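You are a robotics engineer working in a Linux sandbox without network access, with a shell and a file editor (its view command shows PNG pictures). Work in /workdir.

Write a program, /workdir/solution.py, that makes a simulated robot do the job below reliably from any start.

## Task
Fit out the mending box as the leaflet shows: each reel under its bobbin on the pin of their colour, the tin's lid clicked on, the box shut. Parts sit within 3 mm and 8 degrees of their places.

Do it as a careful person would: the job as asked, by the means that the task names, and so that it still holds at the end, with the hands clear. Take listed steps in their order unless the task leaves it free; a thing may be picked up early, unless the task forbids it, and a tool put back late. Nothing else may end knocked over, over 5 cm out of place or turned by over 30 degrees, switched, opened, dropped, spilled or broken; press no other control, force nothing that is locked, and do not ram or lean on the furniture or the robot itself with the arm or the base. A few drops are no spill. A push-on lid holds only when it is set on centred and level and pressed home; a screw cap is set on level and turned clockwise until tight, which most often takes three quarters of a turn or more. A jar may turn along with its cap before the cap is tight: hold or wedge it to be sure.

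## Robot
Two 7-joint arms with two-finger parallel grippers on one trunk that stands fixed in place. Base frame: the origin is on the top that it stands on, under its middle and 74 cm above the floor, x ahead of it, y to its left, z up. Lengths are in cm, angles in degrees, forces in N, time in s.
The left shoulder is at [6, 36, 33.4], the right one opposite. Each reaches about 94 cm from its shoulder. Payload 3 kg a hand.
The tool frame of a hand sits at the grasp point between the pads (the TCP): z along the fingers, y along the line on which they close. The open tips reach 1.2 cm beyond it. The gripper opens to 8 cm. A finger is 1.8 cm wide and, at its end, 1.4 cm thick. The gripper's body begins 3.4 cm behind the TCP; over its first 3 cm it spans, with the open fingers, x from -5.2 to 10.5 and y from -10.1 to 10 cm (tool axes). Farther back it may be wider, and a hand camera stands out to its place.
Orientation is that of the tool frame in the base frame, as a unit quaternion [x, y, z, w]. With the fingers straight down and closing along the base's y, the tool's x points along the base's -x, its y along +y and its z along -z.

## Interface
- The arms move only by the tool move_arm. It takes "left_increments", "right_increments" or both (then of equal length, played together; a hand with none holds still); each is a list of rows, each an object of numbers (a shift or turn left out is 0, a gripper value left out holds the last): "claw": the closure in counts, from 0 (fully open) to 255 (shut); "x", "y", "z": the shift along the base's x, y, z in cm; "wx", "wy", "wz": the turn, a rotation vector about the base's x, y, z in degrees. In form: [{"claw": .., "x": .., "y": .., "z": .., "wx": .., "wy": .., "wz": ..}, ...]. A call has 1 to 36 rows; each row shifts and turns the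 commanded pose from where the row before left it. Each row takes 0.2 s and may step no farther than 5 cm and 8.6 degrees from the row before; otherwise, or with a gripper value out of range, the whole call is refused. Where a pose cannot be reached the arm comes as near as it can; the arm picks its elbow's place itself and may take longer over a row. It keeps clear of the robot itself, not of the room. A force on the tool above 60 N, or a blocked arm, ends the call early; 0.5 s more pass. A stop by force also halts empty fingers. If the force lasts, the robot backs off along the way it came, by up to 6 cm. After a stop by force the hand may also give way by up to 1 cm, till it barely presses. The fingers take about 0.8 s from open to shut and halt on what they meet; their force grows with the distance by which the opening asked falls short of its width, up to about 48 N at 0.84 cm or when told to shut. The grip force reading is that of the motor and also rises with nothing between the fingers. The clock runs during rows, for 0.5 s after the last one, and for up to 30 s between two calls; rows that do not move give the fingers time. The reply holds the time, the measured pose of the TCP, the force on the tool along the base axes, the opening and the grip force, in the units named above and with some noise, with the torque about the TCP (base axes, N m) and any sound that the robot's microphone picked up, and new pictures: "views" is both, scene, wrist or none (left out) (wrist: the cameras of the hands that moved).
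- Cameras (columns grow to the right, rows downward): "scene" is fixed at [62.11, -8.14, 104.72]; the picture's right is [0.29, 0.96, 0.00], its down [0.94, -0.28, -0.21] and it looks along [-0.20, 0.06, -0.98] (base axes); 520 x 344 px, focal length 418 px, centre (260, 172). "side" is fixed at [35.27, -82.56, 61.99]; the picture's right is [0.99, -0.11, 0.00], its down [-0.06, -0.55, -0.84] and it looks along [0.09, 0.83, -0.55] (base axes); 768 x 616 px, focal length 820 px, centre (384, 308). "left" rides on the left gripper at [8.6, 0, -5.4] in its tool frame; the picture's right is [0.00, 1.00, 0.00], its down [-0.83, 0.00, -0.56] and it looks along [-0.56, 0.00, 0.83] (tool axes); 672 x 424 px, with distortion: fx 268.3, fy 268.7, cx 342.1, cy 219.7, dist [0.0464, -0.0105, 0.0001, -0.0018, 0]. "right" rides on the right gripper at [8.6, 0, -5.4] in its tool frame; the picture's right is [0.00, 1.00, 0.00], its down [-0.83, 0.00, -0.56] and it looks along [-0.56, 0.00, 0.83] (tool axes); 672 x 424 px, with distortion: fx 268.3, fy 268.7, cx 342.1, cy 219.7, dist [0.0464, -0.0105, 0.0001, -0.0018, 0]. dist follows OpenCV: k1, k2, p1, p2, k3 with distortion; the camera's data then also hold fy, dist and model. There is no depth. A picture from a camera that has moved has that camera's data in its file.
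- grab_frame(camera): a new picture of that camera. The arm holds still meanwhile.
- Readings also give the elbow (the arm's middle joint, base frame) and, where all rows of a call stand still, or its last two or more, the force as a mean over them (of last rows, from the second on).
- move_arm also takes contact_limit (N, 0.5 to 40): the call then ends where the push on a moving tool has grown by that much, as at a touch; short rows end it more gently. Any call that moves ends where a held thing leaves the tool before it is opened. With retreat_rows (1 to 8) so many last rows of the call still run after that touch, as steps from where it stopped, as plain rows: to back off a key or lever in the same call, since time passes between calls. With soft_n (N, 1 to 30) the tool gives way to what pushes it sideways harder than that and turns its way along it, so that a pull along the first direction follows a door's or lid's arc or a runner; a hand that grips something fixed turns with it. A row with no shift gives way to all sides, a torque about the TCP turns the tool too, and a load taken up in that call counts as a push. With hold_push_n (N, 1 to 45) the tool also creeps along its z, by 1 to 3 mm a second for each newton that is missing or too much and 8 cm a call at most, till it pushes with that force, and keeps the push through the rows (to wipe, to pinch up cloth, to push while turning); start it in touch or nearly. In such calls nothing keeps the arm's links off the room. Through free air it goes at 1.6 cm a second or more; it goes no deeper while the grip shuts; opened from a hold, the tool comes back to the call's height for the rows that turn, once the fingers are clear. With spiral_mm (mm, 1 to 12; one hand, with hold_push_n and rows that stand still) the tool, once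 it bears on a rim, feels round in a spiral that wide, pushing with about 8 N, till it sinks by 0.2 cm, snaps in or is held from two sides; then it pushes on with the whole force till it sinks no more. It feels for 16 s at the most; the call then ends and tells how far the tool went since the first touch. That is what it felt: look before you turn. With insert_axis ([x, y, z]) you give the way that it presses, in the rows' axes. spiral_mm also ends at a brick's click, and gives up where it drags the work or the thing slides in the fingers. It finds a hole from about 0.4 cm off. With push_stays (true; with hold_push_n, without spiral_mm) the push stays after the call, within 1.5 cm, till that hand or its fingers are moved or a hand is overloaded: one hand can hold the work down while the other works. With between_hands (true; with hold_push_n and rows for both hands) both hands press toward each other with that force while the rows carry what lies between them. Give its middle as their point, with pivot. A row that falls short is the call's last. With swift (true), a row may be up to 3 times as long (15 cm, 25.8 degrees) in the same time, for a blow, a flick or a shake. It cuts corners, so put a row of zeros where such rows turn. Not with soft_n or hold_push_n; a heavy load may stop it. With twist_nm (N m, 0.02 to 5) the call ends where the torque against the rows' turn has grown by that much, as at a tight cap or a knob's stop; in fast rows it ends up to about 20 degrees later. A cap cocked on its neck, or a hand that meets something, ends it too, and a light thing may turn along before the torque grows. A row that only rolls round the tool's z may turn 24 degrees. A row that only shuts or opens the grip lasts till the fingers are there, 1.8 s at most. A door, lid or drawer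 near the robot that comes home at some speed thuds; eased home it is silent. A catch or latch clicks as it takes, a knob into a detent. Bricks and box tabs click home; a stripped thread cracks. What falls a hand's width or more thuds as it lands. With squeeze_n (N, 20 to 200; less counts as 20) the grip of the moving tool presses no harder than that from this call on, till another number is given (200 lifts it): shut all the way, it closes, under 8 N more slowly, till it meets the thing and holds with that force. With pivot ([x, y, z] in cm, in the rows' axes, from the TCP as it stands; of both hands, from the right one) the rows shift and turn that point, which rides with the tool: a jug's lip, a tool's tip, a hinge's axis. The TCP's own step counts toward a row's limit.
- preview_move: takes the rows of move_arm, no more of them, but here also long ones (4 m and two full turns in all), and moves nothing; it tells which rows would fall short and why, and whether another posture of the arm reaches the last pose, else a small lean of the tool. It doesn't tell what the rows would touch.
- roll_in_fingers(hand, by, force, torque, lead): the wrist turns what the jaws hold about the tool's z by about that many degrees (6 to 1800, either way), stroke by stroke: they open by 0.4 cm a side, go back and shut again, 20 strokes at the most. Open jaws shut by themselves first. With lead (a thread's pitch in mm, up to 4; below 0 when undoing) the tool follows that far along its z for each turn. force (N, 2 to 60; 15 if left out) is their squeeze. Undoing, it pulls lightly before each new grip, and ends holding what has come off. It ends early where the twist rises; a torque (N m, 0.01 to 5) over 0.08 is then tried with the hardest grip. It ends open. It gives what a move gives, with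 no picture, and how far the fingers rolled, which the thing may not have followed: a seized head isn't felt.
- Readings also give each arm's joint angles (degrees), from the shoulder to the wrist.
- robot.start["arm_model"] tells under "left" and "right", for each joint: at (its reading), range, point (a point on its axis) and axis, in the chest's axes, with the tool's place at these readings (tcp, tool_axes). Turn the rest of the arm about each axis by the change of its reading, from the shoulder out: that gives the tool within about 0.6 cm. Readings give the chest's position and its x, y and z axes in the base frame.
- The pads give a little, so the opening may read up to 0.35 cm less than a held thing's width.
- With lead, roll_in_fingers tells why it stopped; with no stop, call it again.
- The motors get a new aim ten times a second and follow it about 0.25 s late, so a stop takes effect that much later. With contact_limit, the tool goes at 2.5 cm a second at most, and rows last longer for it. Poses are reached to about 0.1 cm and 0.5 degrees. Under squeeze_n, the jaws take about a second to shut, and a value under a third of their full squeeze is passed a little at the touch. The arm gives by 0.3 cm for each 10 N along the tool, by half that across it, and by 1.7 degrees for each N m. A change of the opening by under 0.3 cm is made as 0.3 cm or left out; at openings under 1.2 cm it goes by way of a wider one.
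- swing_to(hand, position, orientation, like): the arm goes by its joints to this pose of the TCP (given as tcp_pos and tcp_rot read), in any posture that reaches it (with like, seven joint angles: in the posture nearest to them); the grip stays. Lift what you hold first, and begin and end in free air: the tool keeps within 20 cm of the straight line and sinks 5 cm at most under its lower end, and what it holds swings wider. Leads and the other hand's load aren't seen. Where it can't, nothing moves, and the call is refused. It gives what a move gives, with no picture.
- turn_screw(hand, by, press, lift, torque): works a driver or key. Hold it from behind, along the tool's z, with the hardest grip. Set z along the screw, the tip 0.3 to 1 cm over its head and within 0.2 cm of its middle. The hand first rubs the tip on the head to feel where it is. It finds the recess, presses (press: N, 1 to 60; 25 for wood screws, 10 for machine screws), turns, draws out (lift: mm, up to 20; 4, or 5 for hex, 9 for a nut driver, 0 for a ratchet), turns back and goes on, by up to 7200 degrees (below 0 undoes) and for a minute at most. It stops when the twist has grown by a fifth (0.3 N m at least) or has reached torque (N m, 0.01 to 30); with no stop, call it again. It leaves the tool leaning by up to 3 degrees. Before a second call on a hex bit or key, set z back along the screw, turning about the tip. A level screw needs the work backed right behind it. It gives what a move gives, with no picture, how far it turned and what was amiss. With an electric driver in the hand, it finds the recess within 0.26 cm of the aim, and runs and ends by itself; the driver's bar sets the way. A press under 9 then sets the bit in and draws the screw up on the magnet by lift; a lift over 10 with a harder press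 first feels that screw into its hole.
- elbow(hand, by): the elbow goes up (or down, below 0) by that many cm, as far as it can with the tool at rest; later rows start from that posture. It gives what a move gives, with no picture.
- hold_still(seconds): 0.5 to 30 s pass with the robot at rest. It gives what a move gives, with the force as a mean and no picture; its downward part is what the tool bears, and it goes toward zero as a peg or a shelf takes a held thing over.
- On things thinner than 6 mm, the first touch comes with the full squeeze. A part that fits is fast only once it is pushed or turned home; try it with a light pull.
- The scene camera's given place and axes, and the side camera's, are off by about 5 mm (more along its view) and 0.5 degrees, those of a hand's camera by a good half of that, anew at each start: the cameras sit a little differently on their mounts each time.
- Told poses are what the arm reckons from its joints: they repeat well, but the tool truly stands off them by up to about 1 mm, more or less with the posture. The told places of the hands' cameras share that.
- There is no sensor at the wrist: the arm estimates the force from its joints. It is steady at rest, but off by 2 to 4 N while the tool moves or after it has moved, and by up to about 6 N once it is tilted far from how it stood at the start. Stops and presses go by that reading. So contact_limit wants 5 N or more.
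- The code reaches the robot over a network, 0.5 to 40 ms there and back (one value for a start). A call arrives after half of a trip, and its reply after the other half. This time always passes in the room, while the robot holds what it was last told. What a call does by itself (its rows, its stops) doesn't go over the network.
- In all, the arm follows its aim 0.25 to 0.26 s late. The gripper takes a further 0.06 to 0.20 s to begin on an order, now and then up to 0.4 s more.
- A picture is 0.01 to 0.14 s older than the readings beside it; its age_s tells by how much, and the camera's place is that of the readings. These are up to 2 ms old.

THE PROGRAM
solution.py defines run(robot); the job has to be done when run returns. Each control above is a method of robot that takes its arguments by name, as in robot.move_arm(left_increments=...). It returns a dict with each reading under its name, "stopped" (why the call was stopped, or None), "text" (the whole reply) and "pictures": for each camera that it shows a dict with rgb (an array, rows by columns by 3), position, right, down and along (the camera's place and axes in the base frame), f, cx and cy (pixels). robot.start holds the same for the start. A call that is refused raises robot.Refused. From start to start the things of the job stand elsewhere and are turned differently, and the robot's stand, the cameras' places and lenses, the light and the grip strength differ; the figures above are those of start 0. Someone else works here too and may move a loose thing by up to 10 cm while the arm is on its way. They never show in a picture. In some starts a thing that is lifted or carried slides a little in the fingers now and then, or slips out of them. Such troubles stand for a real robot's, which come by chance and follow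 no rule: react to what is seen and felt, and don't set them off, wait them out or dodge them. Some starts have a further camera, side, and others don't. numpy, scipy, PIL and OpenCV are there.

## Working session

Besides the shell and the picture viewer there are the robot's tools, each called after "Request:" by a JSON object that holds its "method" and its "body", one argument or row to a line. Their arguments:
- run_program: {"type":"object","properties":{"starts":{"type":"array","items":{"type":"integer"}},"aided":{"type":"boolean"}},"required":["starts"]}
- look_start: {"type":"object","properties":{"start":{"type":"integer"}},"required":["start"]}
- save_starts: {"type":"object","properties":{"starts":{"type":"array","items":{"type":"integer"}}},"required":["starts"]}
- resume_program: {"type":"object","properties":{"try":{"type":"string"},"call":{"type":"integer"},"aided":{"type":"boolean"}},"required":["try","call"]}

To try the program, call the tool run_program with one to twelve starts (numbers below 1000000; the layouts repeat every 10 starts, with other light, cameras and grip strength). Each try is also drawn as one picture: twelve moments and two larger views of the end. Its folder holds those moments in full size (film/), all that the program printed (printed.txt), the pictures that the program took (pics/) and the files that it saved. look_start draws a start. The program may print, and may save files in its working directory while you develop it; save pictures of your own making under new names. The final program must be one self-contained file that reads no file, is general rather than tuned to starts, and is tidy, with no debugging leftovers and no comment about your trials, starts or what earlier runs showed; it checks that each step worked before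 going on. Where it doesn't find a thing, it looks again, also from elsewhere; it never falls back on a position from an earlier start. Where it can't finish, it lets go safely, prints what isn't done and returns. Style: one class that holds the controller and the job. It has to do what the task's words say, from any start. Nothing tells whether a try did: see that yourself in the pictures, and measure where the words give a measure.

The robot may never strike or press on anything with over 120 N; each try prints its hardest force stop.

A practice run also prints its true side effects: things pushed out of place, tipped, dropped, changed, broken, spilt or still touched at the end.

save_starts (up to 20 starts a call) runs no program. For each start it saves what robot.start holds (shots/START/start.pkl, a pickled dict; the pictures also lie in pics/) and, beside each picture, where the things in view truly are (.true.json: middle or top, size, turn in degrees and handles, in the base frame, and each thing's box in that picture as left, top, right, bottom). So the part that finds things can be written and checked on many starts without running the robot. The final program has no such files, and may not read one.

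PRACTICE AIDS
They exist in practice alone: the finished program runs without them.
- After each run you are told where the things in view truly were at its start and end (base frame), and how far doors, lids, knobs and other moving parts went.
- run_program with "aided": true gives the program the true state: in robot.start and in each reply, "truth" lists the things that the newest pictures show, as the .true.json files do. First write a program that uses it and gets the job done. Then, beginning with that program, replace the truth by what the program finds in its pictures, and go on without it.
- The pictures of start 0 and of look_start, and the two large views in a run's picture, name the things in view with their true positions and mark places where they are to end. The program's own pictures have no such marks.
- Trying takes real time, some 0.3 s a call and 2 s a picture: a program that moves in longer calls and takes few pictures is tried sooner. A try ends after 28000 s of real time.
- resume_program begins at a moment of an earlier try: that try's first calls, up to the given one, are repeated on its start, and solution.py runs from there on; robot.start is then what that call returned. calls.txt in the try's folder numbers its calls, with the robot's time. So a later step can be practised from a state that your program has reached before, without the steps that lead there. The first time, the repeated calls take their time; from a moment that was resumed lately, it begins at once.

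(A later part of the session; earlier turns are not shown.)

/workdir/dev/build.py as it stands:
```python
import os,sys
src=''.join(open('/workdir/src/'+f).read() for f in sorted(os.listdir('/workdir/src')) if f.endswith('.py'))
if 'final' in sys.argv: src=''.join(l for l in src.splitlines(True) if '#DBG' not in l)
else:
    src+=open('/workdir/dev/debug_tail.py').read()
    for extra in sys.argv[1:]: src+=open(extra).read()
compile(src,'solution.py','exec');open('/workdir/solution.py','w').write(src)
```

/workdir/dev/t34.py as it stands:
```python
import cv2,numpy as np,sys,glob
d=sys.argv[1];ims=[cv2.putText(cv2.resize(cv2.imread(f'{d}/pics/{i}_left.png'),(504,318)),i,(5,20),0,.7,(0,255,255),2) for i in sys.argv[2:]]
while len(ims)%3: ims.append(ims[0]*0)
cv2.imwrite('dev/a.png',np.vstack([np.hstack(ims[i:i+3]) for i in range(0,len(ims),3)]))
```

```bash
cd /workdir; sed -n 330,720p src/d_job.py | grep -v '#DBG'
```

```text
        """The wood round the mat, whose edges are not those of a divider."""
        middles = MAT_MIDDLE + radials(4)[:, :2] * (MAT_HALF + 59)
        return blocks_at(self.mat, [brick(x, y, -5, 1, 60, 60) for x, y in middles])

    def fixtures(self):
        """The leaflet and the robot's feet, without the margin that the hand gives them."""
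        return [changed(block, half=block.half - 2.5) for block in self.room]

    def standing(self, views, thing, near, radius, rests):
        """Sightings of a thing standing on the mat, best first."""
        blocks = self.blocks(but=thing) + self.ground()[:1] + self.fixtures() + self.mat_border() * thing.board
        return identify(views, thing.shape, rests, near[:3, 3], radius, blocks)

    def spot(self, views, thing, near, radius, rests, enough=0.27):
        """Search the views for a thing standing on the mat; tells whether it was found."""
        sightings = self.standing(views, thing, near, radius, rests)
        if sightings and sightings[0].score > enough:
            thing.pose, thing.lost = sightings[0].pose, False
            return True
        return False

    def survey(self):
        """Look along the whole mat for every thing, the large ones first."""
        views = []
        for x in (31, 14, -4, -20):
            self.travel(self.mat @ frame(x, -6, 16, 195), width=8)
            views.append(self.look())
        middle = self.mat @ frame(*MAT_MIDDLE)
        for thing in sorted(self.things, key=lambda t: -t.shape.half.max()):
            if not self.spot(views, thing, middle, 48, self.rests(thing, (0, 90))) and thing.shape.symmetry:
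                self.spot(views, thing, middle, 48, self.rests(thing))
        for thing in self.things:
            self.note_berth(thing)

    def note_berth(self, thing):
        """Remember where a thing first stood. A divider stands in feet, which stay on the mat."""
        if thing.berth is None and not thing.lost:
            thing.berth = frame(*thing.pose[:2, 3], self.mat[2, 3], yaw_of(thing.pose))
            self.feet += blocks_at(thing.berth, DIVIDER_FEET * thing.board)

    def seeds(self, views, thing, near, blocks):
        """Sets of rough poses for a thing that may lie anyhow near a place on the mat, and how rough they are."""
        shape = thing.shape
        if thing.board:
            edges = straight_edges(views, near[2], blocks + self.mat_border())
            for some in (edges[:6], edges[6:18]):
                yield edge_seeds(shape, some), 0.5
        elif shape is BOX_LID:
            turns = [frame(yaw=yaw, lean=(a, b, 0)) for yaw, a, b in grid(range(0, 180, 4), span(18, 6), span(12, 6))]
            yield colour_seeds(views, shape, near, turns, 6 + shape.height), 2.1
        else:
            turns = leaning(5, [0, 180] + [90] * 14)
            yield self.rested(shape, colour_seeds(views, shape, near, turns, 1 + 2 * shape.half.max())), 0.4
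            turns = leaning(5, [*range(0, 181, 15), 90, 90, 90])
            underside = changed(shape, key=int(shape.patches[0, 6]), anchor=shape.patches[0, :3])
            for guise in (shape, underside):
                yield colour_seeds(views, guise, near, turns, 6 + shape.height), 0.6 * np.sqrt(shape.half.max())

    def rested(self, shape, poses):
        """Poses of a round shape on its side or on an end, lowered onto the mat or the box's floor."""
        middles = carry_all(poses, shape.middle[None])[:, 0]
        in_box = (abs(carry(inverse(self.box), middles)) < BOX.half)[:, :2].all(1)
        heights = np.where(abs(poses[:, 2, 2]) > 0.5, shape.half[2], shape.half[0])
        poses[:, 2, 3] += self.mat[2, 3] - BOX_FOOT * in_box + heights - middles[:, 2]
        return poses

    def lying_near(self, views, shape, place, blocks):
        """Sightings of a round shape at rest, on its side or on an end, close to a rough pose."""
        poses = frame(*carry(place, shape.middle)) @ np.vstack([leaning(10, [90]), leaning(360, [0, 180])])
        steps, sightings = grid(span(1.4, 0.14), span(1.4, 0.14), [0], [0], [0], [0]), []
        for pose in self.rested(shape, poses @ frame(*-shape.middle)):
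            pose = best_of(views, shape, pose, nudged_all(pose, steps, shape.middle), 1.2, blocks)
            sightings.append(judge(views, shape, pose, blocks))
        return [polish(views, shape, s.pose, blocks, 0.15) for s in sorted(sightings, key=lambda s: -s.score)[:6]]

    def seek(self, views, thing, place, enough=0.27):
        """Search views from all round a place for a thing that may lie anyhow; gives the likeliest sighting."""
        shape, blocks = thing.shape, self.blocks(but=thing) + self.ground() + self.fixtures()
        solids = [block for block in blocks if not block.round or block.half.min() > 0.65]
        known = [(BOX, self.box)] + [(other.shape, self.pose_of(other)) for other in self.things if not other.lost]
        views = [with_depth(dim_edges_of(view, known * (shape is not BOX_LID)), blocks) for view in views]

        def choose(sightings, *others, detail=0.0):
            sightings = sightings + [judge(views, shape, other.pose, blocks) for other in others]
            odds = np.array([1 if self.inside_mat(carry(s.pose, shape.middle)) > 2 else 0.65 for s in sightings])
            return likeliest(sightings, odds, shape, blocks, solids, detail)

        starts = [sighting.pose for sighting in self.standing(views, thing, place, 20, self.rests(thing))[:3]]
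        best = choose([polish(views, shape, pose, blocks) for pose in starts + [place, self.box @ thing.home]])
        for seeds, spread in self.seeds(views, thing, np.r_[place[:2, 3], self.mat[2, 3]], blocks):
            if best.score < 0.5 + 0.08 * thing.board:
                best = choose(hunt(views, shape, seeds, spread, blocks, solids), best)
        if best.score < 0.5 and not shape.symmetry:
            best = choose(self.lying_near(views, shape, best.pose, blocks), best)
        flip = frame(z=shape.height, lean=(180, 0, 0))
        if not thing.two_faced:
            sightings = [polish(views, shape, pose, blocks, 0.15) for pose in (best.pose, best.pose @ flip)]
            best = choose(sightings + [judge(views, shape, s.pose @ flip, blocks) for s in sightings], detail=0.5)
        elif tilt_of(best.pose) > 90:
            best.pose = best.pose @ flip
        if not shape.symmetry and not 6 < tilt_of(best.pose) < 174:
            upright = frame(*(carry(best.pose, shape.middle) - shape.middle), yaw_of(self.box))
            best.pose = upright if tilt_of(best.pose) < 90 else upright @ flip
        if best.score > enough + 0.15 * bool(shape.symmetry):
            thing.pose, thing.lost = best.pose, False
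        return best

    def places_for(self, thing, sightings):
        """Where to look for a thing, and how sure of it to be there; a doubtful sighting gets a closer look."""
        places = [self.mat @ frame(*at) for at in ((0, 0), (22, 2), (14, -15), (-8, -15), (-24, 0), (36, -10))]
        for place in places if thing.pose is None else [thing.pose] + places:
            yield place, 0.35
            if sightings[-1].score > 0.18:
                yield sightings[-1].pose, 0.26
        yield max(sightings, key=lambda sighting: sighting.score).pose, 0.17

    def look_for(self, thing):
        """Search for a missing thing, and for what it may have knocked; gives the views that show it."""
        sightings = []
        for place, enough in self.places_for(thing, sightings):
            views = self.look_round(place, 16 if thing.shape.symmetry else 13)
            disturbed = [other for other in self.things if not (other.lost or other.done)
                         and np.linalg.norm((other.pose - place)[:2, 3]) < 12 and self.is_gone(views, other)]
            for other in disturbed:
                other.lost = True
            for other in disturbed:
                self.seek(views, other, place)
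            sightings.append(self.seek(views, thing, place, enough))
            if not thing.lost:
                return views
        raise RuntimeError("it was not found")

    def is_gone(self, views, thing):
        """Whether the views show the place of a thing without it. An empty ring looks a little like its thing."""
        blocks = self.blocks(but=thing)
        sighting = judge(views, thing.shape, fit(views, thing.shape, self.pose_of(thing), LEVEL, blocks), blocks)
        faint = sighting.edges < (0.35 if thing.done and not thing.on_pin else 0.2)
        return sighting.seen > 80 and (faint or thing.done and not self.near_home(thing, sighting.pose))

    def locate(self, view, thing):
        """Bring the pose of a thing that should be in view up to date."""
        blocks = self.blocks(but=thing) + self.ground()
        sighting = home_in(view, thing.shape, thing.pose, self.blocks(but=thing))
        still = judge([view], thing.shape, fit([view], thing.shape, thing.pose, STILL, blocks), blocks)
        best, doubt = max(sighting.score, still.score), 0.2 * (thing.shape is BOX_LID)
        if best < 0.5 and self.spot([view], thing, thing.pose, 12, self.rests(thing), max(0.45, best + 0.15)):
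            return
        if sighting.score > max((SURE + doubt) * (sighting.edges < 0.6), still.score - 0.05, 0.1):
            thing.pose = sighting.pose
        elif still.score < 0.2 + doubt:
            raise RuntimeError("it is no longer where it was")

    # ---- taking and setting down

    def comfort(self, pose):
        """Up to 1, how far a pose of the hand keeps from the room and from the ends of the wrist's range."""
        room = distance_to(carry(pose, PALM_POINTS), self.room).min()
        turn = abs(self.wrist_turn(pose))
        return min(room, 3 * room, 1) - 0.002 * turn - 0.2 * max(turn - 140, 0)

    def merit(self, pose, width, blocks):
        """How good a pose of the hand is: room round the fingers and the palm, and comfort."""
        near = [b for b in blocks if np.linalg.norm((b.pose - pose)[:3, 3]) < 14 + b.half.max()]
        points = carry(pose, finger_points(width)), carry(pose, PALM_POINTS)
        fingers, palm = distance_to(points[0], near), distance_to(points[1], near).min()
        ground = min(distance_to(part, self.ground()).min() - gap for part, gap in zip(points, (0.07, 0.4)))
        clash = -min(fingers.min() - 0.03, palm, 3 * ground, 0)
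        return 4 * min(fingers[20:].min(), 0.8) + 2 * min(palm, 0.3) - 10 * clash - 8 * (clash > 0) + self.comfort(pose)

    def best_in_reach(self, plans):
        """Of plans with a hand's pose and a worth, the best that the arm can reach."""
        plans = sorted(plans, key=lambda plan: -plan.worth)
        while plans:
            if self.within_reach(plans[0].hand):
                return plans[0]
            plans = [plan for plan in plans if np.abs((plan.hand - plans[0].hand) * [1, 1, 1, 0.05]).max() > 0.15]
        raise RuntimeError("it is out of reach")

    def grasp_plans(self, thing, tried):
        """The grips on a thing as it lies, each with the fingers' opening; those already tried are worth less."""
        blocks, plans = self.blocks(but=thing), []
        for grip in grips_on(thing):
            hand = thing.pose @ grip.pose
            if tilt_of(hand) < 63 and abs(hand[2, 1]) < 0.5:
                again = sum(np.abs((hand - old) * [1, 1, 1, 0.2]).max() < 0.25 for old in tried)
                shut = self.merit(hand, grip.width, blocks)
                for spare in (1.4, 0.6):
                    merit = min(shut, self.merit(hand, grip.width + spare, blocks))
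                    free = merit > -3
                    worth = merit - grip.drawback - 1.8 * (spare < 1 or not free) - 1.5 * again
                    plans.append(changed(grip, hand=hand, opening=grip.width + spare, free=free, worth=worth))
        return plans

    def in_a_ring(self, thing):
        """Whether a thing sits down in one of the box's rings, so that it cannot be drawn along."""
        points = carry(inverse(self.box) @ thing.pose, thing.shape.edges[:, :3])
        return distance_to(points, [drum(x, -ROW, -1, 0.2, radius) for x, radius in SEATS.values()]).min() < 0

    def way_out(self, thing, plans):
        """The level shift, along a free way, after which one of the planned grips on a thing has the most room."""
        blocks, points = self.blocks(but=thing), carry(thing.pose, thing.shape.edges[:, :3])
        walls = [block for block in blocks + self.room
                 if top_of(block) > points[:, 2].min() + 0.2 and distance_to(points, [block]).min() < 8]
        plans = [plan for plan in plans if plan.opening < plan.width + 1 and self.comfort(plan.hand) > -3]
        fingers = np.array([carry(plan.hand, finger_points(plan.opening)[::2]) for plan in plans])
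        drawbacks = np.array([plan.drawback for plan in plans])

        def gain(shift):
            way = points[::2] + np.linspace(0, shift, int(np.linalg.norm(shift) / 0.3) + 2)[:, None]
            gaps = distance_to(way, walls).min(1).clip(None, 0)
            if gaps.min() < gaps[0] - 0.1 or gaps[2:].min(initial=0) < -0.17 or not plans:
                return -np.inf
            sides, below = (distance_to(fingers + shift, some).min(1) for some in (walls, self.ground()))
            order = np.argsort(drawbacks - 20 * sides.clip(None, 0.5) + 20 * (below < 0.07))
            roomy = [plans[i] for i in (*order[:12], *order[12:200:10])]
            room = max(min(self.merit(frame(*shift) @ plan.hand, width, blocks) for width in (plan.opening, plan.width))
                       - plan.drawback for plan in roomy)
            return room - 0.3 * np.linalg.norm(shift) - 4 * thing.board * abs(shift @ thing.pose[:3, 1])

        ways = radials(16) @ frame(yaw=yaw_of(thing.pose if thing.board else self.box))[:3, :3].T
        return max([np.zeros(3)] + [length * way for way in ways for length in (0.6, 1.1, 1.6, 2.2, 3, 4.5)], key=gain)

    def drag(self, thing, shift):
        """Lay the shut fingers on a hemmed-in thing and draw it along."""
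        blocks, middle = self.blocks(but=thing), carry(thing.pose, thing.shape.middle)
        points = carry(thing.pose, thing.shape.edges[:, :3])
        top = points[np.hypot(*(points - middle).T[:2]) < 2.6, 2].max() + FINGER_TIP
        plans, shift = [], frame(*(shift + 0.2 * unit(shift)))
        for x, y, yaw in grid(span(0.8, 0.4), span(0.8, 0.4), range(0, 360, 15)):
            hand = frame(*(middle[:2] + (x, y)), top, yaw_of(self.box) + yaw)
            room = min(self.merit(pose, 0, blocks) for pose in (hand, shift @ hand))
            plans.append(Record(hand=hand, worth=room - 4 * np.hypot(x, y)))
        hand = self.best_in_reach(plans).hand
        self.travel(hand)
        self.grip(25)
        if self.lower(raised(hand, 0.5)) and not self.move(raised(hand, -0.8), 0.2, contact_limit=6):
            self.follow([self.aim] * 4 + self.path(self.aim, shift @ self.aim, 0.25), hold_push_n=8)
            self.aim = self.hand
        self.move(self.above(self.aim), 1.0)
        thing.lost = True
        self.track_box([self.look_down(self.box, 13, 45)])

    def vantage(self, thing, plan):
        """Above a grasp, turned from it no more than it takes to see the thing well; a board never edge-on."""
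        turns = (0, 60, -60, 120, -120, 180)[thing.board:6 - thing.board]
        poses = [self.above(frame(*plan.hand[:3, 3], yaw_of(plan.hand) + turn)) for turn in turns]
        poses = [pose for pose in poses if self.comfort(pose) > 0.2] or [max(poses, key=self.comfort)]
        blocks, counts = self.blocks(but=thing), []
        for pose in poses:
            view = changed(self.view, pose=pose @ self.mount, blocks=blocks_at(pose, finger_blocks(plan.opening)))
            counts.append(len(outline(view, thing.shape, thing.pose, blocks)))
        return next(pose for pose, count in zip(poses, counts) if count >= 0.7 * max(counts))

    def reach_round(self, thing, tried):
        """Bring the open fingers round a thing, following it if it is moved; gives the plan of the grip."""
        for _ in range(3):
            plan, before = self.best_in_reach(self.grasp_plans(thing, tried)), thing.pose
            self.travel(self.vantage(thing, plan), width=plan.opening)
            high = self.look()
            self.locate(high, thing)
            if np.abs(thing.pose - before).max() < 0.6:
                break
        else:
            raise RuntimeError("its place is not clear")
        self.aim = self.hand
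        if tilt_of(plan.hand) > 3:
            self.travel(thing.pose @ plan.pose)
        if not self.lower(thing.pose @ plan.pose) and (self.hand - thing.pose @ plan.pose)[2, 3] > 0.25:
            tried.append(plan.hand)
            raise RuntimeError("the fingers met something on their way down")
        low, shape, blocks = self.look(), thing.shape, self.blocks(but=thing)
        lean = 3 * (tilt_of(thing.pose) > 0.01)
        slack = (0.3, 0.3, 0.05, lean, lean, 5 * bool(shape.symmetry or lean))
        sighting = judge([low], shape, fit([high, low], shape, thing.pose, slack, blocks), blocks)
        if sighting.edges < 0.25 and not (lean or shape.symmetry):
            sighting = home_in(low, shape, thing.pose, blocks)
        if sighting.edges < 0.25:
            sighting = judge([low], shape, polish([high, low], shape, thing.pose, blocks, 0.25).pose, blocks)
        shift = np.linalg.norm(((sighting.pose - thing.pose) @ plan.pose)[:3, 3])
        if sighting.seen > 30:
            if sighting.edges < 0.22 or shift > 0.6:
                tried.append(plan.hand)
                raise RuntimeError("it is not between the fingers")
            thing.pose = sighting.pose
        self.settle(thing.pose @ plan.pose, 0.12, shape.half.max())
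        return plan

    def pick(self, thing, tried):
        """Take a thing up; tells whether it is held so that it can go straight into the box."""
        plan = self.reach_round(thing, tried)
        off = inverse(self.hand) @ thing.pose @ plan.pose
        self.in_hand = frame(off[0, 3], 0, off[2, 3], lean=rotation_vector(off) * [0, 1, 0]) @ inverse(plan.squared)
        self.grip(200 if thing.shape.symmetry and plan.width == thing.width else 25)
        if not max(0.15, plan.width - 0.7) < self.width < plan.width + 0.3:
            self.open_to(plan.opening)
            tried.append(plan.hand)
            raise RuntimeError("the grip missed it")
        self.held = thing
        self.see_in_hand(self.look(), standing=True)
        if thing.board:
            self.level_board()
        self.move(raised(self.aim, 1.2), 0.6)
        return plan.drawback < 1

    def level_board(self):
        """Raise the lower end of a held divider that slopes, so that it does not jam between the box's walls."""
        along = self.pose_of(self.held)[:3, 0]
        if abs(along[2]) > 0.02:
            lift = abs(along[2]) * self.held.shape.half[0] * UP
            turn = np.degrees(np.arcsin(along[2])) * unit(np.cross(UP, along))
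            self.move(nudged(self.aim, np.r_[lift, turn], carry(self.in_hand, self.held.shape.middle)), 0.4)

    def turn_upright(self):
        """Hand a divider that is held flat or upside down to the right hand, which turns it, and take it back."""
        thing, inverted = self.held, tilt_of(self.in_hand) > 135
        quarter = frame(yaw=90 if inverted else 90 * np.sign(self.in_hand[1, 2]))
        self.travel(frame(*(self.shoulders["right"] + [46, 33 + self.in_hand[0, 3]]), self.mat[2, 3] + 27, -90))
        middle = carry(self.pose_of(thing), thing.shape.middle)
        vice = frame(*middle, lean=(90, 0, 0)) @ frame(z=thing.shape.half[0] - 0.6, yaw=-90 * inverted)
        try:
            self.move_right(vice @ frame(z=8), 6)
            if not 0.15 < self.move_right(vice, 0) < 0.9:
                raise RuntimeError("the right hand missed it")
            self.held = None
            self.open_to(5)
            self.move(raised(self.aim, 4), 1.0)
            for _ in range(1 + inverted):
                vice = vice @ quarter
                self.move_right(vice, 0)
            self.in_hand = frame(-thing.grip[0], 0, -thing.grip[2])
            self.move(frame(*(middle - thing.shape.middle), -90) @ inverse(self.in_hand), 1.0)
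            self.grip(200)
            self.held = thing
        finally:
            self.move_right(self.read_pose("right"), 6)
            self.move_right(vice @ frame(z=8), 6)
            self.park_right_arm()

    def see_in_hand(self, view, standing=False):
        """Bring the held thing's pose in the fingers up to date. While it still stands, its height is known."""
        shape, axes, blocks = self.held.shape, view.hand[:3, :3], self.blocks(but=self.held)
        pose, turns = view.hand @ self.in_hand, bool(shape.symmetry)

        def refit(slack, x=(0,), z=(0,), pitch=(0,), yaw=(0,), blur=0.8, reaches=(3, 2, 1.5)):
            poses = view.hand @ nudged_all(np.eye(4), grid(x, [0], z, [0], pitch, yaw), np.zeros(3)) @ self.in_hand
            start = best_of([view], shape, pose, poses, blur, blocks)
            return judge([view], shape, fit([view], shape, start, slack, blocks, axes, reaches), blocks)

        def credit(slid):
            slide = inverse(view.hand) @ slid.pose @ inverse(self.in_hand)
            return slid.edges - 0.13 - 0.3 * abs(slide[0, 3]) - 0.004 * tilt_of(slide)

        sighting = refit((0.01, 0.01, 0.005, 0.03, 0.03, 0.2 * turns), reaches=(2, 1.5))
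        if standing and not self.held.board:
            sighting = clearest(sighting, refit((0.1, 0.1, 0.02, 0.3, 0.3, 2 * turns), x=span(0.3, 0.03)))
        elif shape is BOX_LID:
            slack = (0.03, 0.02, 0.03, 0.1, 1, 1)
            slid = refit(slack, z=span(0.6, 0.1), pitch=span(5, 1), yaw=span(10, 0.4), blur=2)
            sighting = clearest(refit(slack), slid)
        elif not self.held.board:
            limits = [(0.1, 0.8, 12), (0.8, 0.8, 12), (1.3, 1.3, 34)][:3 if sighting.edges < 0.25 else 2]
            slid = max((refit((0.2, 0.05, 0.2, 0.3, 3, 0), span(x, 0.1), span(z, 0.1), span(pitch, 2))
                        for x, z, pitch in limits), key=credit)
            if credit(slid) > max(sighting.edges, 0.15):
                sighting = slid
        self.in_hand = inverse(view.hand) @ sighting.pose

    def goal(self, home, yaw):
        """The hand's pose, turned as near to this yaw as it may be, with which the held thing is at `home`."""
        spin = yaw - yaw_of(home @ inverse(self.in_hand))
        if self.held.shape.symmetry:
            spin = 180 * round(spin / 180)
        return home @ frame(yaw=spin) @ inverse(self.in_hand)

    def bring(self, goal):
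        """Carry the held thing to above the hand's pose `goal`, turning long things clear of box and leaflet."""
        stops = [goal]
        if self.held.shape.symmetry and abs(wrap(yaw_of(goal) - yaw_of(self.aim))) > 10:
            spot = carry(self.mat, (0, -8, 0)) if self.held.shape is BOX_LID else self.held.berth[:3, 3]
            stops[:0] = [frame(*spot, yaw_of(pose)) for pose in (self.aim, goal)]
```

```bash
cd /workdir; sed -n '721,$p' src/d_job.py | grep -v '#DBG'
```

```text
        self.travel(*stops)

    def best_goal(self, home):
        """The hand's pose with the most room round it in which the held thing is at `home`."""
        blocks, goals = self.blocks(but=self.held), [self.goal(home, yaw) for yaw in range(0, 360, 5)]
        return max(goals, key=lambda goal: self.merit(goal, self.width + 0.5, blocks))

    def hover(self, thing):
        """Carry the held thing to over its home, wherever the box now is; gives the hand's yaw there."""
        for _ in range(3):
            before, goal = self.box, self.best_goal(self.box @ thing.home)
            self.bring(self.above(goal) @ frame(1, 0, 3) if thing.shape is BOX_LID else goal)
            view = self.look()
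            self.see_in_hand(view)
            if not self.track_box([view]):
                break
            if np.abs((self.box - before) @ thing.home).max() < 0.8:
                self.aim = self.hand
                return yaw_of(goal)
        raise RuntimeError("the box is no longer where it was")

    def push_home(self, goal, snug):
        """Go down to the goal by feel, and push on from within `snug` of it; gives how far above it the hand ends."""
        near = raised(goal, 0.3)
        self.follow(self.path(self.aim, near, 0.25) + self.path(near, raised(goal, -0.3), 0.13), contact_limit=8)
        if 0.1 < self.hand[2, 3] - goal[2, 3] < snug:
            self.move(raised(goal, -1.0), 0.2, contact_limit=22)
        return self.hand[2, 3] - goal[2, 3]

    def slot_in(self, thing):
        """Dip one end of a divider into the box and bring it up to the wall; then level it and slide it down."""
        yaw, half = self.hover(thing), thing.shape.half[0]
        goal = self.goal(self.box @ thing.home, yaw)
        corner = self.in_hand[:3, 3] - [half, 0, 0]

        def dipped(inward, height, rise):
            pitch = -np.degrees(rise / (2 * half))
            return nudged(goal, np.r_[inward * goal[:3, 0] + height * UP, pitch * goal[:3, 1]], corner)

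        start = dipped(0.45, LIP_TOP + 0.35, 1.0)
        if not self.lower(start):
            raise RuntimeError("it met something on its way down")
        self.settle(start, 0.07, half)
        stops = [self.aim, dipped(0.45, 2.85, 1.0), dipped(-0.14, 2.85, 1.0), dipped(-0.18, 2.85, 0.5),
                 dipped(-0.22, 2.85, 0), dipped(-0.17, 2.75, 0)]
        poses = [pose for a, b in zip(stops, stops[1:]) for pose in self.path(a, b, 0.25)]
        if not self.follow(poses, contact_limit=14):
            raise RuntimeError("it did not go between the walls")
        for aside, skew in ((0, 0), (0.12, 0), (-0.12, 0), (0, 0.12), (0, -0.12)):
            self.track_box([self.look()])
            goal = self.goal(self.box @ thing.home @ frame(y=aside, yaw=np.degrees(skew / half)), yaw)
            goal = goal @ frame(x=(inverse(goal) @ self.hand)[0, 3])
            self.settle(raised(goal, 2.75), 0.08, half)
            if self.push_home(goal, thing.snug) < 1.0:
                return
        raise RuntimeError("it did not go into its guides")

    def insert(self, thing):
        """Seat the held thing straight down on its pin, in its ring or on its rim.

        The box's lid has to go on smoothly and at once, for it hides what a knock may do to the things under it.
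        """
        self.clicked &= thing.shape is not TIN_LID
        offsets = (0, 0), (0, 0), (0.15, 0), (-0.15, 0), (0, 0.15), (0, -0.15)
        for offset in offsets[:1] if thing.shape is BOX_LID else offsets:
            yaw = self.hover(thing)
            goal = self.goal(self.box @ thing.home, yaw) @ frame(*offset)
            if self.lower(raised(goal, thing.entry + 0.35)):
                self.see_in_hand(self.look())
                goal, before = self.goal(self.box @ thing.home, yaw) @ frame(*offset), self.in_hand
                self.settle(raised(goal, thing.entry + 0.3), 0.06, thing.shape.half.max())
                self.push_home(goal, 0 if thing.shape is TIN_LID else thing.snug)
                self.see_in_hand(self.look())
                if thing.shape is BOX_LID and (self.in_hand - before)[2, 3] > 0.1:
                    raise RuntimeError("it knocked against the box")
                proud = (inverse(self.box @ thing.home) @ self.pose_of(thing))[2, 3]
                if proud < (thing.snug if thing.shape is TIN_LID else 0.22):
                    return
            self.move(self.above(self.aim), 1.0)
        raise RuntimeError("it did not go into its place")

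    def release(self):
        """Let go of the held thing where it stands, and rise clear of it."""
        thing = self.held
        thing.pose, self.held = self.pose_of(thing), None
        self.open_to(self.width + 0.5)
        self.move(self.above(self.aim), 1.0)

    def plan_set_down(self, thing):
        """The hand's pose that leaves the held thing on a free spot of the mat: upright if it can, else on its side."""
        blocks, plans = self.blocks(but=thing), []
        spots = carry(self.mat, grid(range(-18, 35, 2), range(-18, 3, 2), [0]))
        room = np.minimum(distance_to(spots + 0.5 * UP, blocks), self.inside_mat(spots)).clip(None, 5)
        room -= 0.03 * np.linalg.norm(spots - self.hand[:3, 3], axis=1)
        tipping = np.degrees(np.arctan2(thing.shape.half[0], thing.shape.half[2]))
        for _ in range(4):
            spot, free = spots[room.argmax()], room.max()
            room -= 9 * (np.linalg.norm(spots - spot, axis=1) < 5)
            for yaw, pitch in grid(range(0, 360, 20), span(60, 3)):
                hand = frame(*spot, yaw, (0, pitch, 0))
                hand = raised(hand, spot[2] - carry(hand @ self.in_hand, thing.shape.edges[:, :3])[:, 2].min())
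                tilt = tilt_of(hand @ self.in_hand)
                tilt = min(tilt, 180 - tilt) if thing.two_faced else tilt
                lean = tilt / tipping
                drawback = min(4.4 * lean + 6.4 * lean ** 4, 6 + abs(tilt - 90) / 4, 10 + (180 - tilt) / 6)
                if drawback < 12:
                    merit = self.merit(hand, self.width + 0.5, blocks)
                    plans.append(Record(hand=hand, worth=merit - drawback + free / 2))
        plan = self.best_in_reach(plans)
        return plan.hand

    def set_down(self):
        """Put the held thing on the mat: a divider or the box's lid where it first stood, others on a free spot."""
        thing = self.held
        if thing.board and tilt_of(self.in_hand) > 45:
            self.turn_upright()
        self.move(self.above(self.aim), 1.0)
        self.see_in_hand(self.look())
        goal = self.best_goal(thing.berth) if thing.shape.symmetry else self.plan_set_down(thing)
        self.bring(goal)
        self.aim = self.hand
        if self.lower(raised(goal, 1.2)):
            self.settle(raised(goal, 1.2), 0.06, thing.shape.half.max())
            self.push_home(goal, 0)
        self.release()
        thing.lost = True

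    def press_on(self, thing):
        """Press on the middle of a thing with the shut fingers; the tin's lid harder and harder, till it clicks."""
        blocks, middle = self.blocks(but=thing), carry(thing.pose, (0, 0, thing.shape.height + FINGER_TIP))
        top = max((frame(*middle, yaw_of(self.aim) + turn) for turn in range(0, 360, 30)),
                  key=lambda pose: min(self.merit(pose, 0, blocks), 3))
        self.travel(top)
        self.grip(25)
        if self.lower(raised(top, 0.6)):
            self.settle(raised(top, 0.6), 0.08, 1)
        for force, step in ((22, 0.2), (36, 0.2), (40, 0.35)):
            self.move(raised(self.aim, -1 - force / 20), step, contact_limit=force)
            if self.clicked or thing.shape is not TIN_LID:
                return self.move(self.above(self.aim), 1.0)
        raise RuntimeError("it did not click")

    def join_tin(self, lid):
        """Once its lid has clicked on, the tin goes where the lid goes: from here on the two are one thing."""
        tin = next(thing for thing in self.things if thing.shape is TIN)
        self.things = [thing for thing in self.things if thing is not tin]
        lid.name, lid.shape, lid.grip = "shut tin", SHUT_TIN, (0, 0, 2.7)
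        lid.home, lid.pose, lid.entry, lid.snug = tin.home, self.pose_of(tin), tin.entry, tin.snug

    def near_home(self, thing, pose, proud=0.0):
        off = inverse(self.box @ thing.home) @ pose
        askew = abs(wrap(yaw_of(off), 180)) * bool(thing.shape.symmetry)
        rim = np.radians(max(tilt_of(off), askew)) * thing.shape.half.max()
        return np.hypot(*off[:2, 3]) < 0.28 and max(abs(off[2, 3]), rim) < 0.25 + proud and tilt_of(off) < 8

    def is_home(self, views, thing):
        home, blocks = self.box @ thing.home, self.blocks(but=thing)
        slack = (0.3, 0.3, 0.1, 2, 2, 2 * bool(thing.shape.symmetry))
        sighting = judge(views, thing.shape, fit(views, thing.shape, home, slack, blocks), blocks)
        right_colour = sighting.colours > 0.2 or not thing.on_pin
        return sighting.edges > 0.2 and right_colour and self.near_home(thing, sighting.pose)

    # ---- the leaflet's steps

    def fetch(self, thing, tried):
        """Get a thing into the fingers the right way up, standing it up first if need be.

        Where it turns out to lie in its place already, gives the views that show that.
        The box's lid always comes from the mat, after a last look into the open box.
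        """
        closing = thing.shape is BOX_LID
        for go in range(7):
            if thing.lost:
                views = self.look_for(thing)
                self.note_berth(thing)
                if not closing and len(tried) % 3 < 2 and self.near_home(thing, thing.pose, thing.snug / 2):
                    tried.append(np.eye(4))
                    return views
                plans = self.grasp_plans(thing, tried)
                if go < 3 and plans and not any(plan.free for plan in plans) and not self.in_a_ring(thing):
                    shift = self.way_out(thing, plans)
                    if shift.any():
                        self.drag(thing, shift)
                        continue
            covers_box = closing and (thing.pose - self.mat)[2, 3] > 1.2
            if closing and not covers_box:
                self.inspect()
            if self.pick(thing, tried) and not covers_box:
                return []
            self.set_down()
        raise RuntimeError("it could not be stood up")

    def fit_in(self, thing, tried):
        """One go at a thing: fetch it, seat it, let go and check it."""
        views = self.fetch(thing, tried)
        if self.held:
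            if thing.board:
                self.slot_in(thing)
            else:
                self.insert(thing)
            self.release()
        if not self.clicked if thing.shape is TIN_LID else views and not self.near_home(thing, thing.pose):
            self.press_on(thing)
            views = []
        if thing.shape is TIN_LID:
            self.join_tin(thing)
        if not views:
            views = [self.look()]
            if thing.shape is not BOX_LID:
                self.track_box(views)
        thing.done = self.is_home(views, thing)
        if not thing.done:
            raise RuntimeError("it does not sit in its place")

    def empty_hand(self):
        """Set down what is held, or open the fingers if a mishap has left them shut on something."""
        self.aim = self.hand
        if self.held:
            self.set_down()
        elif self.width > 0.15 and self.reply["left_grasp_force"] > 10:
            self.open_to(self.width + 0.6)

    def recover(self, thing):
        """After a mishap, empty the hand, doubt where the thing is and make sure of the box."""
        self.empty_hand()
        self.move(self.above(self.aim), 1.0)
        thing.lost = True
        if not self.track_box(self.look_round(self.box)) and thing.shape is not BOX_LID:
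            raise RuntimeError("the box was not found")

    def waiting(self):
        return [thing for thing in self.things if not thing.done]

    def work_on(self, thing):
        """Have goes at a thing, till it is fitted or one that comes before it turns out to be out of place."""
        tried = []
        for attempt in range(ATTEMPTS):
            try:
                if attempt:
                    self.recover(thing)
                if attempt == ATTEMPTS // 2 and thing.shape is not BOX_LID:
                    self.inspect()
                self.fit_in(thing, tried)
            except (RuntimeError, self.robot.Refused) as trouble:
                print(f"{thing.name}: {trouble}")
            if thing.done or self.waiting()[0] is not thing:
                return
        raise RuntimeError(f"the {thing.name} could not be fitted")

    def inspect(self):
        """Look into the box from all round; what is no longer in its place has to be fitted again."""
        views = self.look_round(self.box)
        self.track_box(views)
        astray = [thing for thing in self.things if thing.done and thing.refits < 3 and self.is_gone(views, thing)]
        for thing in astray:
            thing.pose, thing.done, thing.lost, thing.refits = self.pose_of(thing), False, True, thing.refits + 1
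        if astray:
            raise RuntimeError("it has to wait for " + ", ".join(f"the {thing.name}" for thing in astray))

    def withdraw(self):
        """Empty the hand, by feel if nothing else works, and raise it clear."""
        for step in (self.empty_hand, lambda: self.move(raised(self.aim, -30), 0.5, contact_limit=8), self.release):
            try:
                step()
            except (RuntimeError, self.robot.Refused) as trouble:
                print(f"While letting go: {trouble}")
            if not self.held:
                break
        self.move(raised(self.aim, 12), 2.0, contact_limit=30)

    def run(self):
        try:
            self.get_bearings()
            self.survey()
            while self.waiting():
                self.work_on(self.waiting()[0])
        except (RuntimeError, self.robot.Refused) as trouble:
            print(f"Stopped, as {trouble}. Not done: " + ", ".join(thing.name for thing in self.waiting()))
        self.withdraw()


def run(robot):
    MendingBox(robot).run()
```

```bash
cd /workdir; timeout 560 python3 dev/t8.py runs/019_start45:44 runs/019_start48:58,67,75,83,91 runs/019_start53:37 runs/020_start701:51,69 runs/020_start702:44,62 runs/020_start704:44,49,57,65 > dev/t8.out 2>&1; cut -c1-200 dev/t8.out; grep -n -i "guides" -B14 runs/038_start96/log.txt | cut -c1-200 | head -60
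```

```text
019_start45 v44 4s was 0.65 yellow reel 0.65 e0.65 c1.00 n629 [17.74  6.33  0.08] yaw 0 tilt 0.00 err None
019_start48 v58 14s was 0.67 blue reel 0.67 e0.67 c1.00 n558 [20.05  4.34  1.28] yaw -95 tilt 89.84 err None
019_start48 v67 2s was 0.65 blue reel 0.65 e0.65 c1.00 n617 [20.05  4.32  1.27] yaw -99 tilt 89.86 err None
019_start48 v75 2s was 0.64 blue reel 0.64 e0.64 c1.00 n618 [ 10.99 -15.47   1.28] yaw -15 tilt 89.86 err None
019_start48 v83 2s was 0.64 blue reel 0.64 e0.64 c1.00 n617 [ 10.9  -15.36   1.3 ] yaw -16 tilt 89.67 err None
019_start48 v91 3s was 0.66 blue reel 0.66 e0.66 c1.00 n632 [ 11.95 -14.1    0.08] yaw -0 tilt 0.00 err None
019_start53 v37 4s was 0.60 yellow reel 0.60 e0.60 c0.99 n602 [19.9   4.14  0.06] yaw -0 tilt 0.00 err None
019_start53 v37 4s was 0.67 red reel 0.67 e0.67 c1.00 n630 [29.35  6.42  0.09] yaw -0 tilt 0.00 err None
020_start701 v51 4s was 0.66 green reel 0.66 e0.66 c1.00 n627 [35.02  6.55  0.07] yaw 0 tilt 0.00 err (0.1, 0)
020_start701 v69 38s was 0.51 blue reel 0.44 e0.51 c1.00 n613 [12.25  4.37  3.98] yaw -79 tilt 23.86 err (0.1, 24)
020_start702 v44 40s was 0.47 yellow reel 0.47 e0.49 c0.96 n485 [-6.15  4.03  0.53] yaw 0 tilt 0.00 err (0.03, 0)
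020_start702 v62 3s was 0.64 blue reel 0.64 e0.65 c0.99 n582 [16.28  5.2   0.05] yaw 0 tilt 0.00 err (0.02, 0)
020_start704 v44 44s was 0.46 yellow reel 0.46 e0.46 c1.00 n495 [2.4  0.47 2.11] yaw -177 tilt 85.46 err (0.11, 95)
020_start704 v49 28s was 0.50 yellow reel 0.50 e0.51 c0.99 n400 [0.93 0.43 2.09] yaw 2 tilt 86.00 err (0.07, 94)
020_start704 v57 3s was 0.56 yellow reel 0.56 e0.56 c1.00 n620 [ 11.12 -15.28   1.28] yaw -25 tilt 89.60 err (0.11, 90)
020_start704 v65 4s was 0.64 yellow reel 0.64 e0.64 c1.00 n631 [ 11.93 -13.94   0.07] yaw -0 tilt 0.00 err (0.07, 180)
75-[v21]   NOTE 120.80 {'stopped in row 5 (left hand)': 'the force on the tool changed by as much'} [0.9, 0.1, -2.0]
76-[v21]   inserted [-0.03 -0.04  2.04] [0.9, 0.1, -2.0] 0.31
77-[v22]   track box 615 e0.67 c0.79 [0.1  0.01 0.02] yaw -0.0 axis [0. 0.]
78-[v22]   level [0.05 0.01 2.05] [-0.03  0.03 -1.05]
79-[v22]     settle [ 0.01  0.01 -0.7 ] [-0.03  0.03 -1.05]
80-[v22]     settle [-0.07  0.01 -0.02] [-0.2  -0.09  0.01]
81-[v22]   NOTE 123.30 {'stopped in row 5 (left hand)': 'the force on the tool changed by as much'} [0.2, -1.0, -3.2]
82-[v22]   inserted [-0.07 -0.04  2.  ] [0.2, -1.0, -3.2] 0.31
83-[v23]   track box 609 e0.70 c0.79 [-0.03  0.1  -0.03] yaw 0.8 axis [0. 0.]
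84-[v23]   level [ 0.05 -0.04  2.06] [-0.05 -0.09  0.89]
85-[v23]     settle [ 0.01 -0.04 -0.69] [-0.05 -0.09  0.89]
86-[v23]     settle [-0.01  0.06  0.06] [-0.05 -0.14  0.51]
87-[v23]   NOTE 125.80 {'stopped in row 5 (left hand)': 'the force on the tool changed by as much'} [-0.7, -1.3, -2.9]
88-[v23]   inserted [-0.06  0.01  2.08] [-0.7, -1.3, -2.9] 0.31
89:[v23] TROUBLE it did not go into its guides
```

```bash
cd /workdir; sed -n 50,125p runs/038_start96/log.txt | cut -c1-170; python3 dev/t34.py runs/038_start96 2>&1 | tail -2; ls runs/038_start96/pics | grep left.png | head -32 | tr '\n' ' '
```

```text
[v16]     settle [ 0.01 -0.03 -0.1 ] [0.25 0.25 0.09]
[v16]   gripped 0.35 39.70 [ 1.7   0.   -2.49]
[v17]   in hand e0.76 c1.00 [ 1.7  -0.   -2.49] yaw 180.0 axis [-0.2 -0. ]
[v17]   place yaw -89.95 3.67
[v18]   in hand e0.70 c1.00 [ 1.7  -0.   -2.49] yaw 180.0 axis [-0.2 -0. ]
[v18]   track box 801 e0.68 c0.77 [ 0.03 -0.05  0.03] yaw 0.0 axis [0. 0.]
[v18]     settle [ 0.02  0.03 -0.04] [-0.09  0.17  0.23]
[v19]   track box 649 e0.68 c0.80 [-0.03  0.12  0.  ] yaw -0.3 axis [0. 0.]
[v19]   level [ 0.04 -0.02  2.95] [0.16 0.11 0.27]
[v19]     settle [ 0.01 -0.02  0.2 ] [0.16 0.11 0.27]
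[v19]     settle [-0.08  0.07 -0.14] [-0.41 -0.18 -0.13]
[v19]     settle [-0.05 -0.03 -0.07] [0.12 0.05 0.28]
[v19]   NOTE 115.20 {'stopped in row 4 (left hand)': 'the force on the tool changed by as much'} [0.0, -0.9, 0.4]
[v19]   inserted [-0.04 -0.01  2.09] [0.0, -0.9, 0.4] 0.31
[v20]   track box 620 e0.70 c0.79 [0.01 0.07 0.  ] yaw -0.1 axis [0. 0.]
[v20]   level [0.06 0.1  2.13] [ 0.14 -0.    0.32]
[v20]     settle [ 0.01  0.1  -0.62] [ 0.14 -0.    0.32]
[v20]     settle [ 0.01  0.   -0.03] [ 0.16 -0.05 -0.04]
[v20]   NOTE 117.70 {'stopped in row 5 (left hand)': 'the force on the tool changed by as much'} [0.2, 0.2, -2.0]
[v20]   inserted [-0.05  0.03  1.98] [0.2, 0.2, -2.0] 0.31
[v21]   track box 611 e0.68 c0.79 [-0.09  0.    0.01] yaw -0.0 axis [0. 0.]
[v21]   level [ 0.04 -0.13  1.99] [ 0.16 -0.23 -0.18]
[v21]     settle [ 0.01 -0.13 -0.76] [ 0.16 -0.23 -0.18]
[v21]     settle [ 0.08 -0.05 -0.06] [-0.08  0.22  0.01]
[v21]     settle [ 0.04  0.04 -0.02] [-0.08  0.22 -0.09]
[v21]   NOTE 120.80 {'stopped in row 5 (left hand)': 'the force on the tool changed by as much'} [0.9, 0.1, -2.0]
[v21]   inserted [-0.03 -0.04  2.04] [0.9, 0.1, -2.0] 0.31
[v22]   track box 615 e0.67 c0.79 [0.1  0.01 0.02] yaw -0.0 axis [0. 0.]
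[v22]   level [0.05 0.01 2.05] [-0.03  0.03 -1.05]
[v22]     settle [ 0.01  0.01 -0.7 ] [-0.03  0.03 -1.05]
[v22]     settle [-0.07  0.01 -0.02] [-0.2  -0.09  0.01]
[v22]   NOTE 123.30 {'stopped in row 5 (left hand)': 'the force on the tool changed by as much'} [0.2, -1.0, -3.2]
[v22]   inserted [-0.07 -0.04  2.  ] [0.2, -1.0, -3.2] 0.31
[v23]   track box 609 e0.70 c0.79 [-0.03  0.1  -0.03] yaw 0.8 axis [0. 0.]
[v23]   level [ 0.05 -0.04  2.06] [-0.05 -0.09  0.89]
[v23]     settle [ 0.01 -0.04 -0.69] [-0.05 -0.09  0.89]
[v23]     settle [-0.01  0.06  0.06] [-0.05 -0.14  0.51]
[v23]   NOTE 125.80 {'stopped in row 5 (left hand)': 'the force on the tool changed by as much'} [-0.7, -1.3, -2.9]
[v23]   inserted [-0.06  0.01  2.08] [-0.7, -1.3, -2.9] 0.31
[v23] TROUBLE it did not go into its guides
[v23] == first short divider 125.80
[v24]   in hand e0.69 c1.00 [ 1.7   0.   -2.49] yaw -180.0 axis [-0.2 -0. ]
[v24]     settle [ 0.02 -0.05 -0.03] [ 0.12  0.07 -0.14]
[v24]     settle [-0.04  0.04  0.07] [-0.28 -0.02  0.22]
[v24]     settle [-0.01 -0.01 -0.06] [-0.17 -0.06  0.11]
[v24]   NOTE 138.70 {'stopped in row 4 (left hand)': 'the force on the tool changed by as much'} [0.7, -0.3, 1.9]
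[v24]   inserted [0.   0.03 0.91] [0.7, -0.3, 1.9] 0.31
[v28]   track box 3888 e0.60 c0.95 [-0.04 -0.   -0.03] yaw 0.2 axis [0. 0.]
[v32]   there? thimble 260 e0.51 c1.00 [-0.02 -0.03  0.06] yaw -0.3 axis [0. 0.]
[v32]   seek first short divider 0.70 e0.70 c0.99 [ 11.36 -18.52   0.09] yaw -0.5 axis [-0.1  0.6] tilt 0.56
[v32]   grasp worth 4.67 drawback 0.00 open 1.80 tilt 0.56 in hand 0.00 [ 1.7 -0.   2.6]
[v33]   locate e0.78 c1.00 [-0.03  0.03 -0.01] yaw 0.2 axis [-0. -0.] still 0.82
[v34]   low 74 e0.83 c1.00 [ 0.    0.   -0.02] yaw -0.1 axis [ 0.  -0.5]
[v34]     settle [ 0.02 -0.11  0.01] [0.55 0.08 0.09]
[v34]   gripped 0.35 40.50 [ 1.69  0.   -2.61]
[v35]   in hand e0.74 c1.00 [ 1.69 -0.   -2.61] yaw -179.9 axis [-0.1 -0. ]
[v35]   place yaw -90.09 3.64
[v36]   in hand e0.68 c1.00 [ 1.69  0.   -2.61] yaw -180.0 axis [-0.1 -0. ]
[v36]   track box 803 e0.67 c0.84 [-0.04 -0.02  0.01] yaw -0.0 axis [0. 0.]
[v36]     settle [-0.02 -0.02 -0.02] [ 0.02  0.02 -0.  ]
[v37]   track box 646 e0.69 c0.82 [ 0.01  0.07 -0.01] yaw -0.1 axis [0. 0.]
[v37]   level [-0.08 -0.    2.87] [ 0.1  -0.1  -0.01]
[v37]     settle [ 0.   -0.    0.12] [ 0.1  -0.1  -0.01]
[v37]   NOTE 207.40 {'stopped in row 16 (left hand)': 'the force on the tool changed by as much'} [-1.0, -2.0, 0.5]
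[v37]   inserted [ 0.02 -0.04  0.04] [-1.0, -2.0, 0.5] 0.35
[v38]   track box 732 e0.67 c0.83 [ 0.   -0.03  0.02] yaw -0.0 axis [0. 0.]
[v38]   result 72 e0.88 c1.00 [0.   0.03 0.04] yaw 0.0 axis [-0.2  0. ]
[v38] == second short divider 210.00
[v38]   grasp worth 4.71 drawback 0.00 open 1.80 tilt 0.00 in hand 0.00 [ 1.7 -0.   2.6]
[v39]   locate e0.76 c1.00 [ 0.   -0.02  0.01] yaw -0.1 axis [0. 0.] still 0.78
[v40]   low 74 e0.84 c1.00 [0.   0.04 0.06] yaw 0.0 axis [0. 0.]
[v40]     settle [ 0.01 -0.06 -0.02] [ 0.18  0.08 -0.12]
[v40]   gripped 0.35 40.10 [ 1.7   0.   -2.58]
[v41]   in hand e0.75 c1.00 [ 1.7  -0.01 -2.58] yaw -180.0 axis [-0.1 -0. ]
[v41]   place yaw -90.00 3.71
[v42]   in hand e0.66 c1.00 [ 1.7  -0.   -2.58] yaw 180.0 axis [-0.1 -0. ]
           ~~~~~~~~~~~~~~~^^^^^^^^^^^^^^^^^^^^^^^^^^^^^^^^^^^^^^^
ValueError: need at least one array to concatenate
000_left.png 005_left.png 008_left.png 010_left.png 013_left.png 015_left.png 018_left.png 020_left.png 022_left.png 025_left.png 029_left.png 032_left.png 034_left.png 038_left.png 041_left.png 046_left.png 050_left.png 052_left.png 055_left.png 059_left.png 062_left.png 067_left.png 070_left.png 075_left.png 078_left.png 082_left.png 095_left.png 097_left.png 099_left.png 102_left.png 104_left.png 106_left.png 
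```

```bash
cd /workdir; python3 dev/build.py final; awk 'length>120' solution.py | wc -l; wc -l solution.py; cp solution.py old/final_candidate6.py; python3 -m pyflakes solution.py 2>&1 | head; python3 dev/t34.py runs/038_start96 59 62 67 70 75 78; cat src/b_shapes.py | sed -n 1,330p | grep -n -i "guide\|LIP_TOP\|divider" 
```

```text
0
1898 solution.py
python3.13: No module named pyflakes
110:def divider_shape(half, notches, notch_z):
144:PIN_TOP, LIP_TOP, WALL_TOP, BOX_FOOT = 4.9, 3.4, 2.7, -0.52
148:    edges = [border(12, 7.5, 0.02), border(12, 7.5, WALL_TOP, (-1, 0), (-1, 0)), border(12, 7.5, LIP_TOP),
149:             border(12.22, 7.72, LIP_TOP), border(12.8, 8.3, WALL_TOP)]
162:        blocks += [brick(12.4 * side, 0, BOX_FOOT, WALL_TOP, 0.4, 8.3), brick(12.17 * side, 0, 0, LIP_TOP, 0.17, 7.85),
163:                   brick(0, 7.9 * side, BOX_FOOT, WALL_TOP, 12.8, 0.4), brick(0, 7.67 * side, 0, LIP_TOP, 12.35, 0.17)]
172:DIVIDER_FEET = [brick(x, y, 0, 0.8, 0.7, 0.25) for x in (-5.5, 5.5) for y in (-0.5, 0.5)]
232:    """Grips on a divider's faces, from above or below, and across its width; anywhere from its middle to an end."""
272:    its home it first meets what guides it. snug: from how far above its home it may be pushed.
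278:                      board="divider" in name, on_pin=on_pin, two_faced=on_pin or "wax" in name,
284:    long, short = divider_shape(11.95, [-CROSSING_X, CROSSING_X], 3), divider_shape(7.45, [0], 0)
286:        thing("long divider", long, frame(), (0, 0, 2.6), 0.4, LIP_TOP, 1.8),
287:        *[thing(f"{which} short divider", short, frame(x, yaw=90), (-1.7, 0, 2.6), 0.4, LIP_TOP, 1.8)
299:        thing("box's lid", BOX_LID, frame(z=WALL_TOP), (0, 0, 4.75), 3.0, LIP_TOP - WALL_TOP, 0.45)][ WARN:0@0.009] global loadsave.cpp:275 findDecoder imread_('runs/038_start96/pics/59_left.png'): can't open/read file: check file path/integrity
Traceback (most recent call last):
  File "/workdir/dev/t34.py", line 2, in <module>
    d=sys.argv[1];ims=[cv2.putText(cv2.resize(cv2.imread(f'{d}/pics/{i}_left.png'),(504,318)),i,(5,20),0,.7,(0,255,255),2) for i in sys.argv[2:]]
                                   ~~~~~~~~~~^^^^^^^^^^^^^^^^^^^^^^^^^^^^^^^^^^^^^^^^^^^^^^^^
cv2.error: OpenCV(4.12.0) /io/opencv/modules/imgproc/src/resize.cpp:4208: error: (-215:Assertion failed) !ssize.empty() in function 'resize'
```

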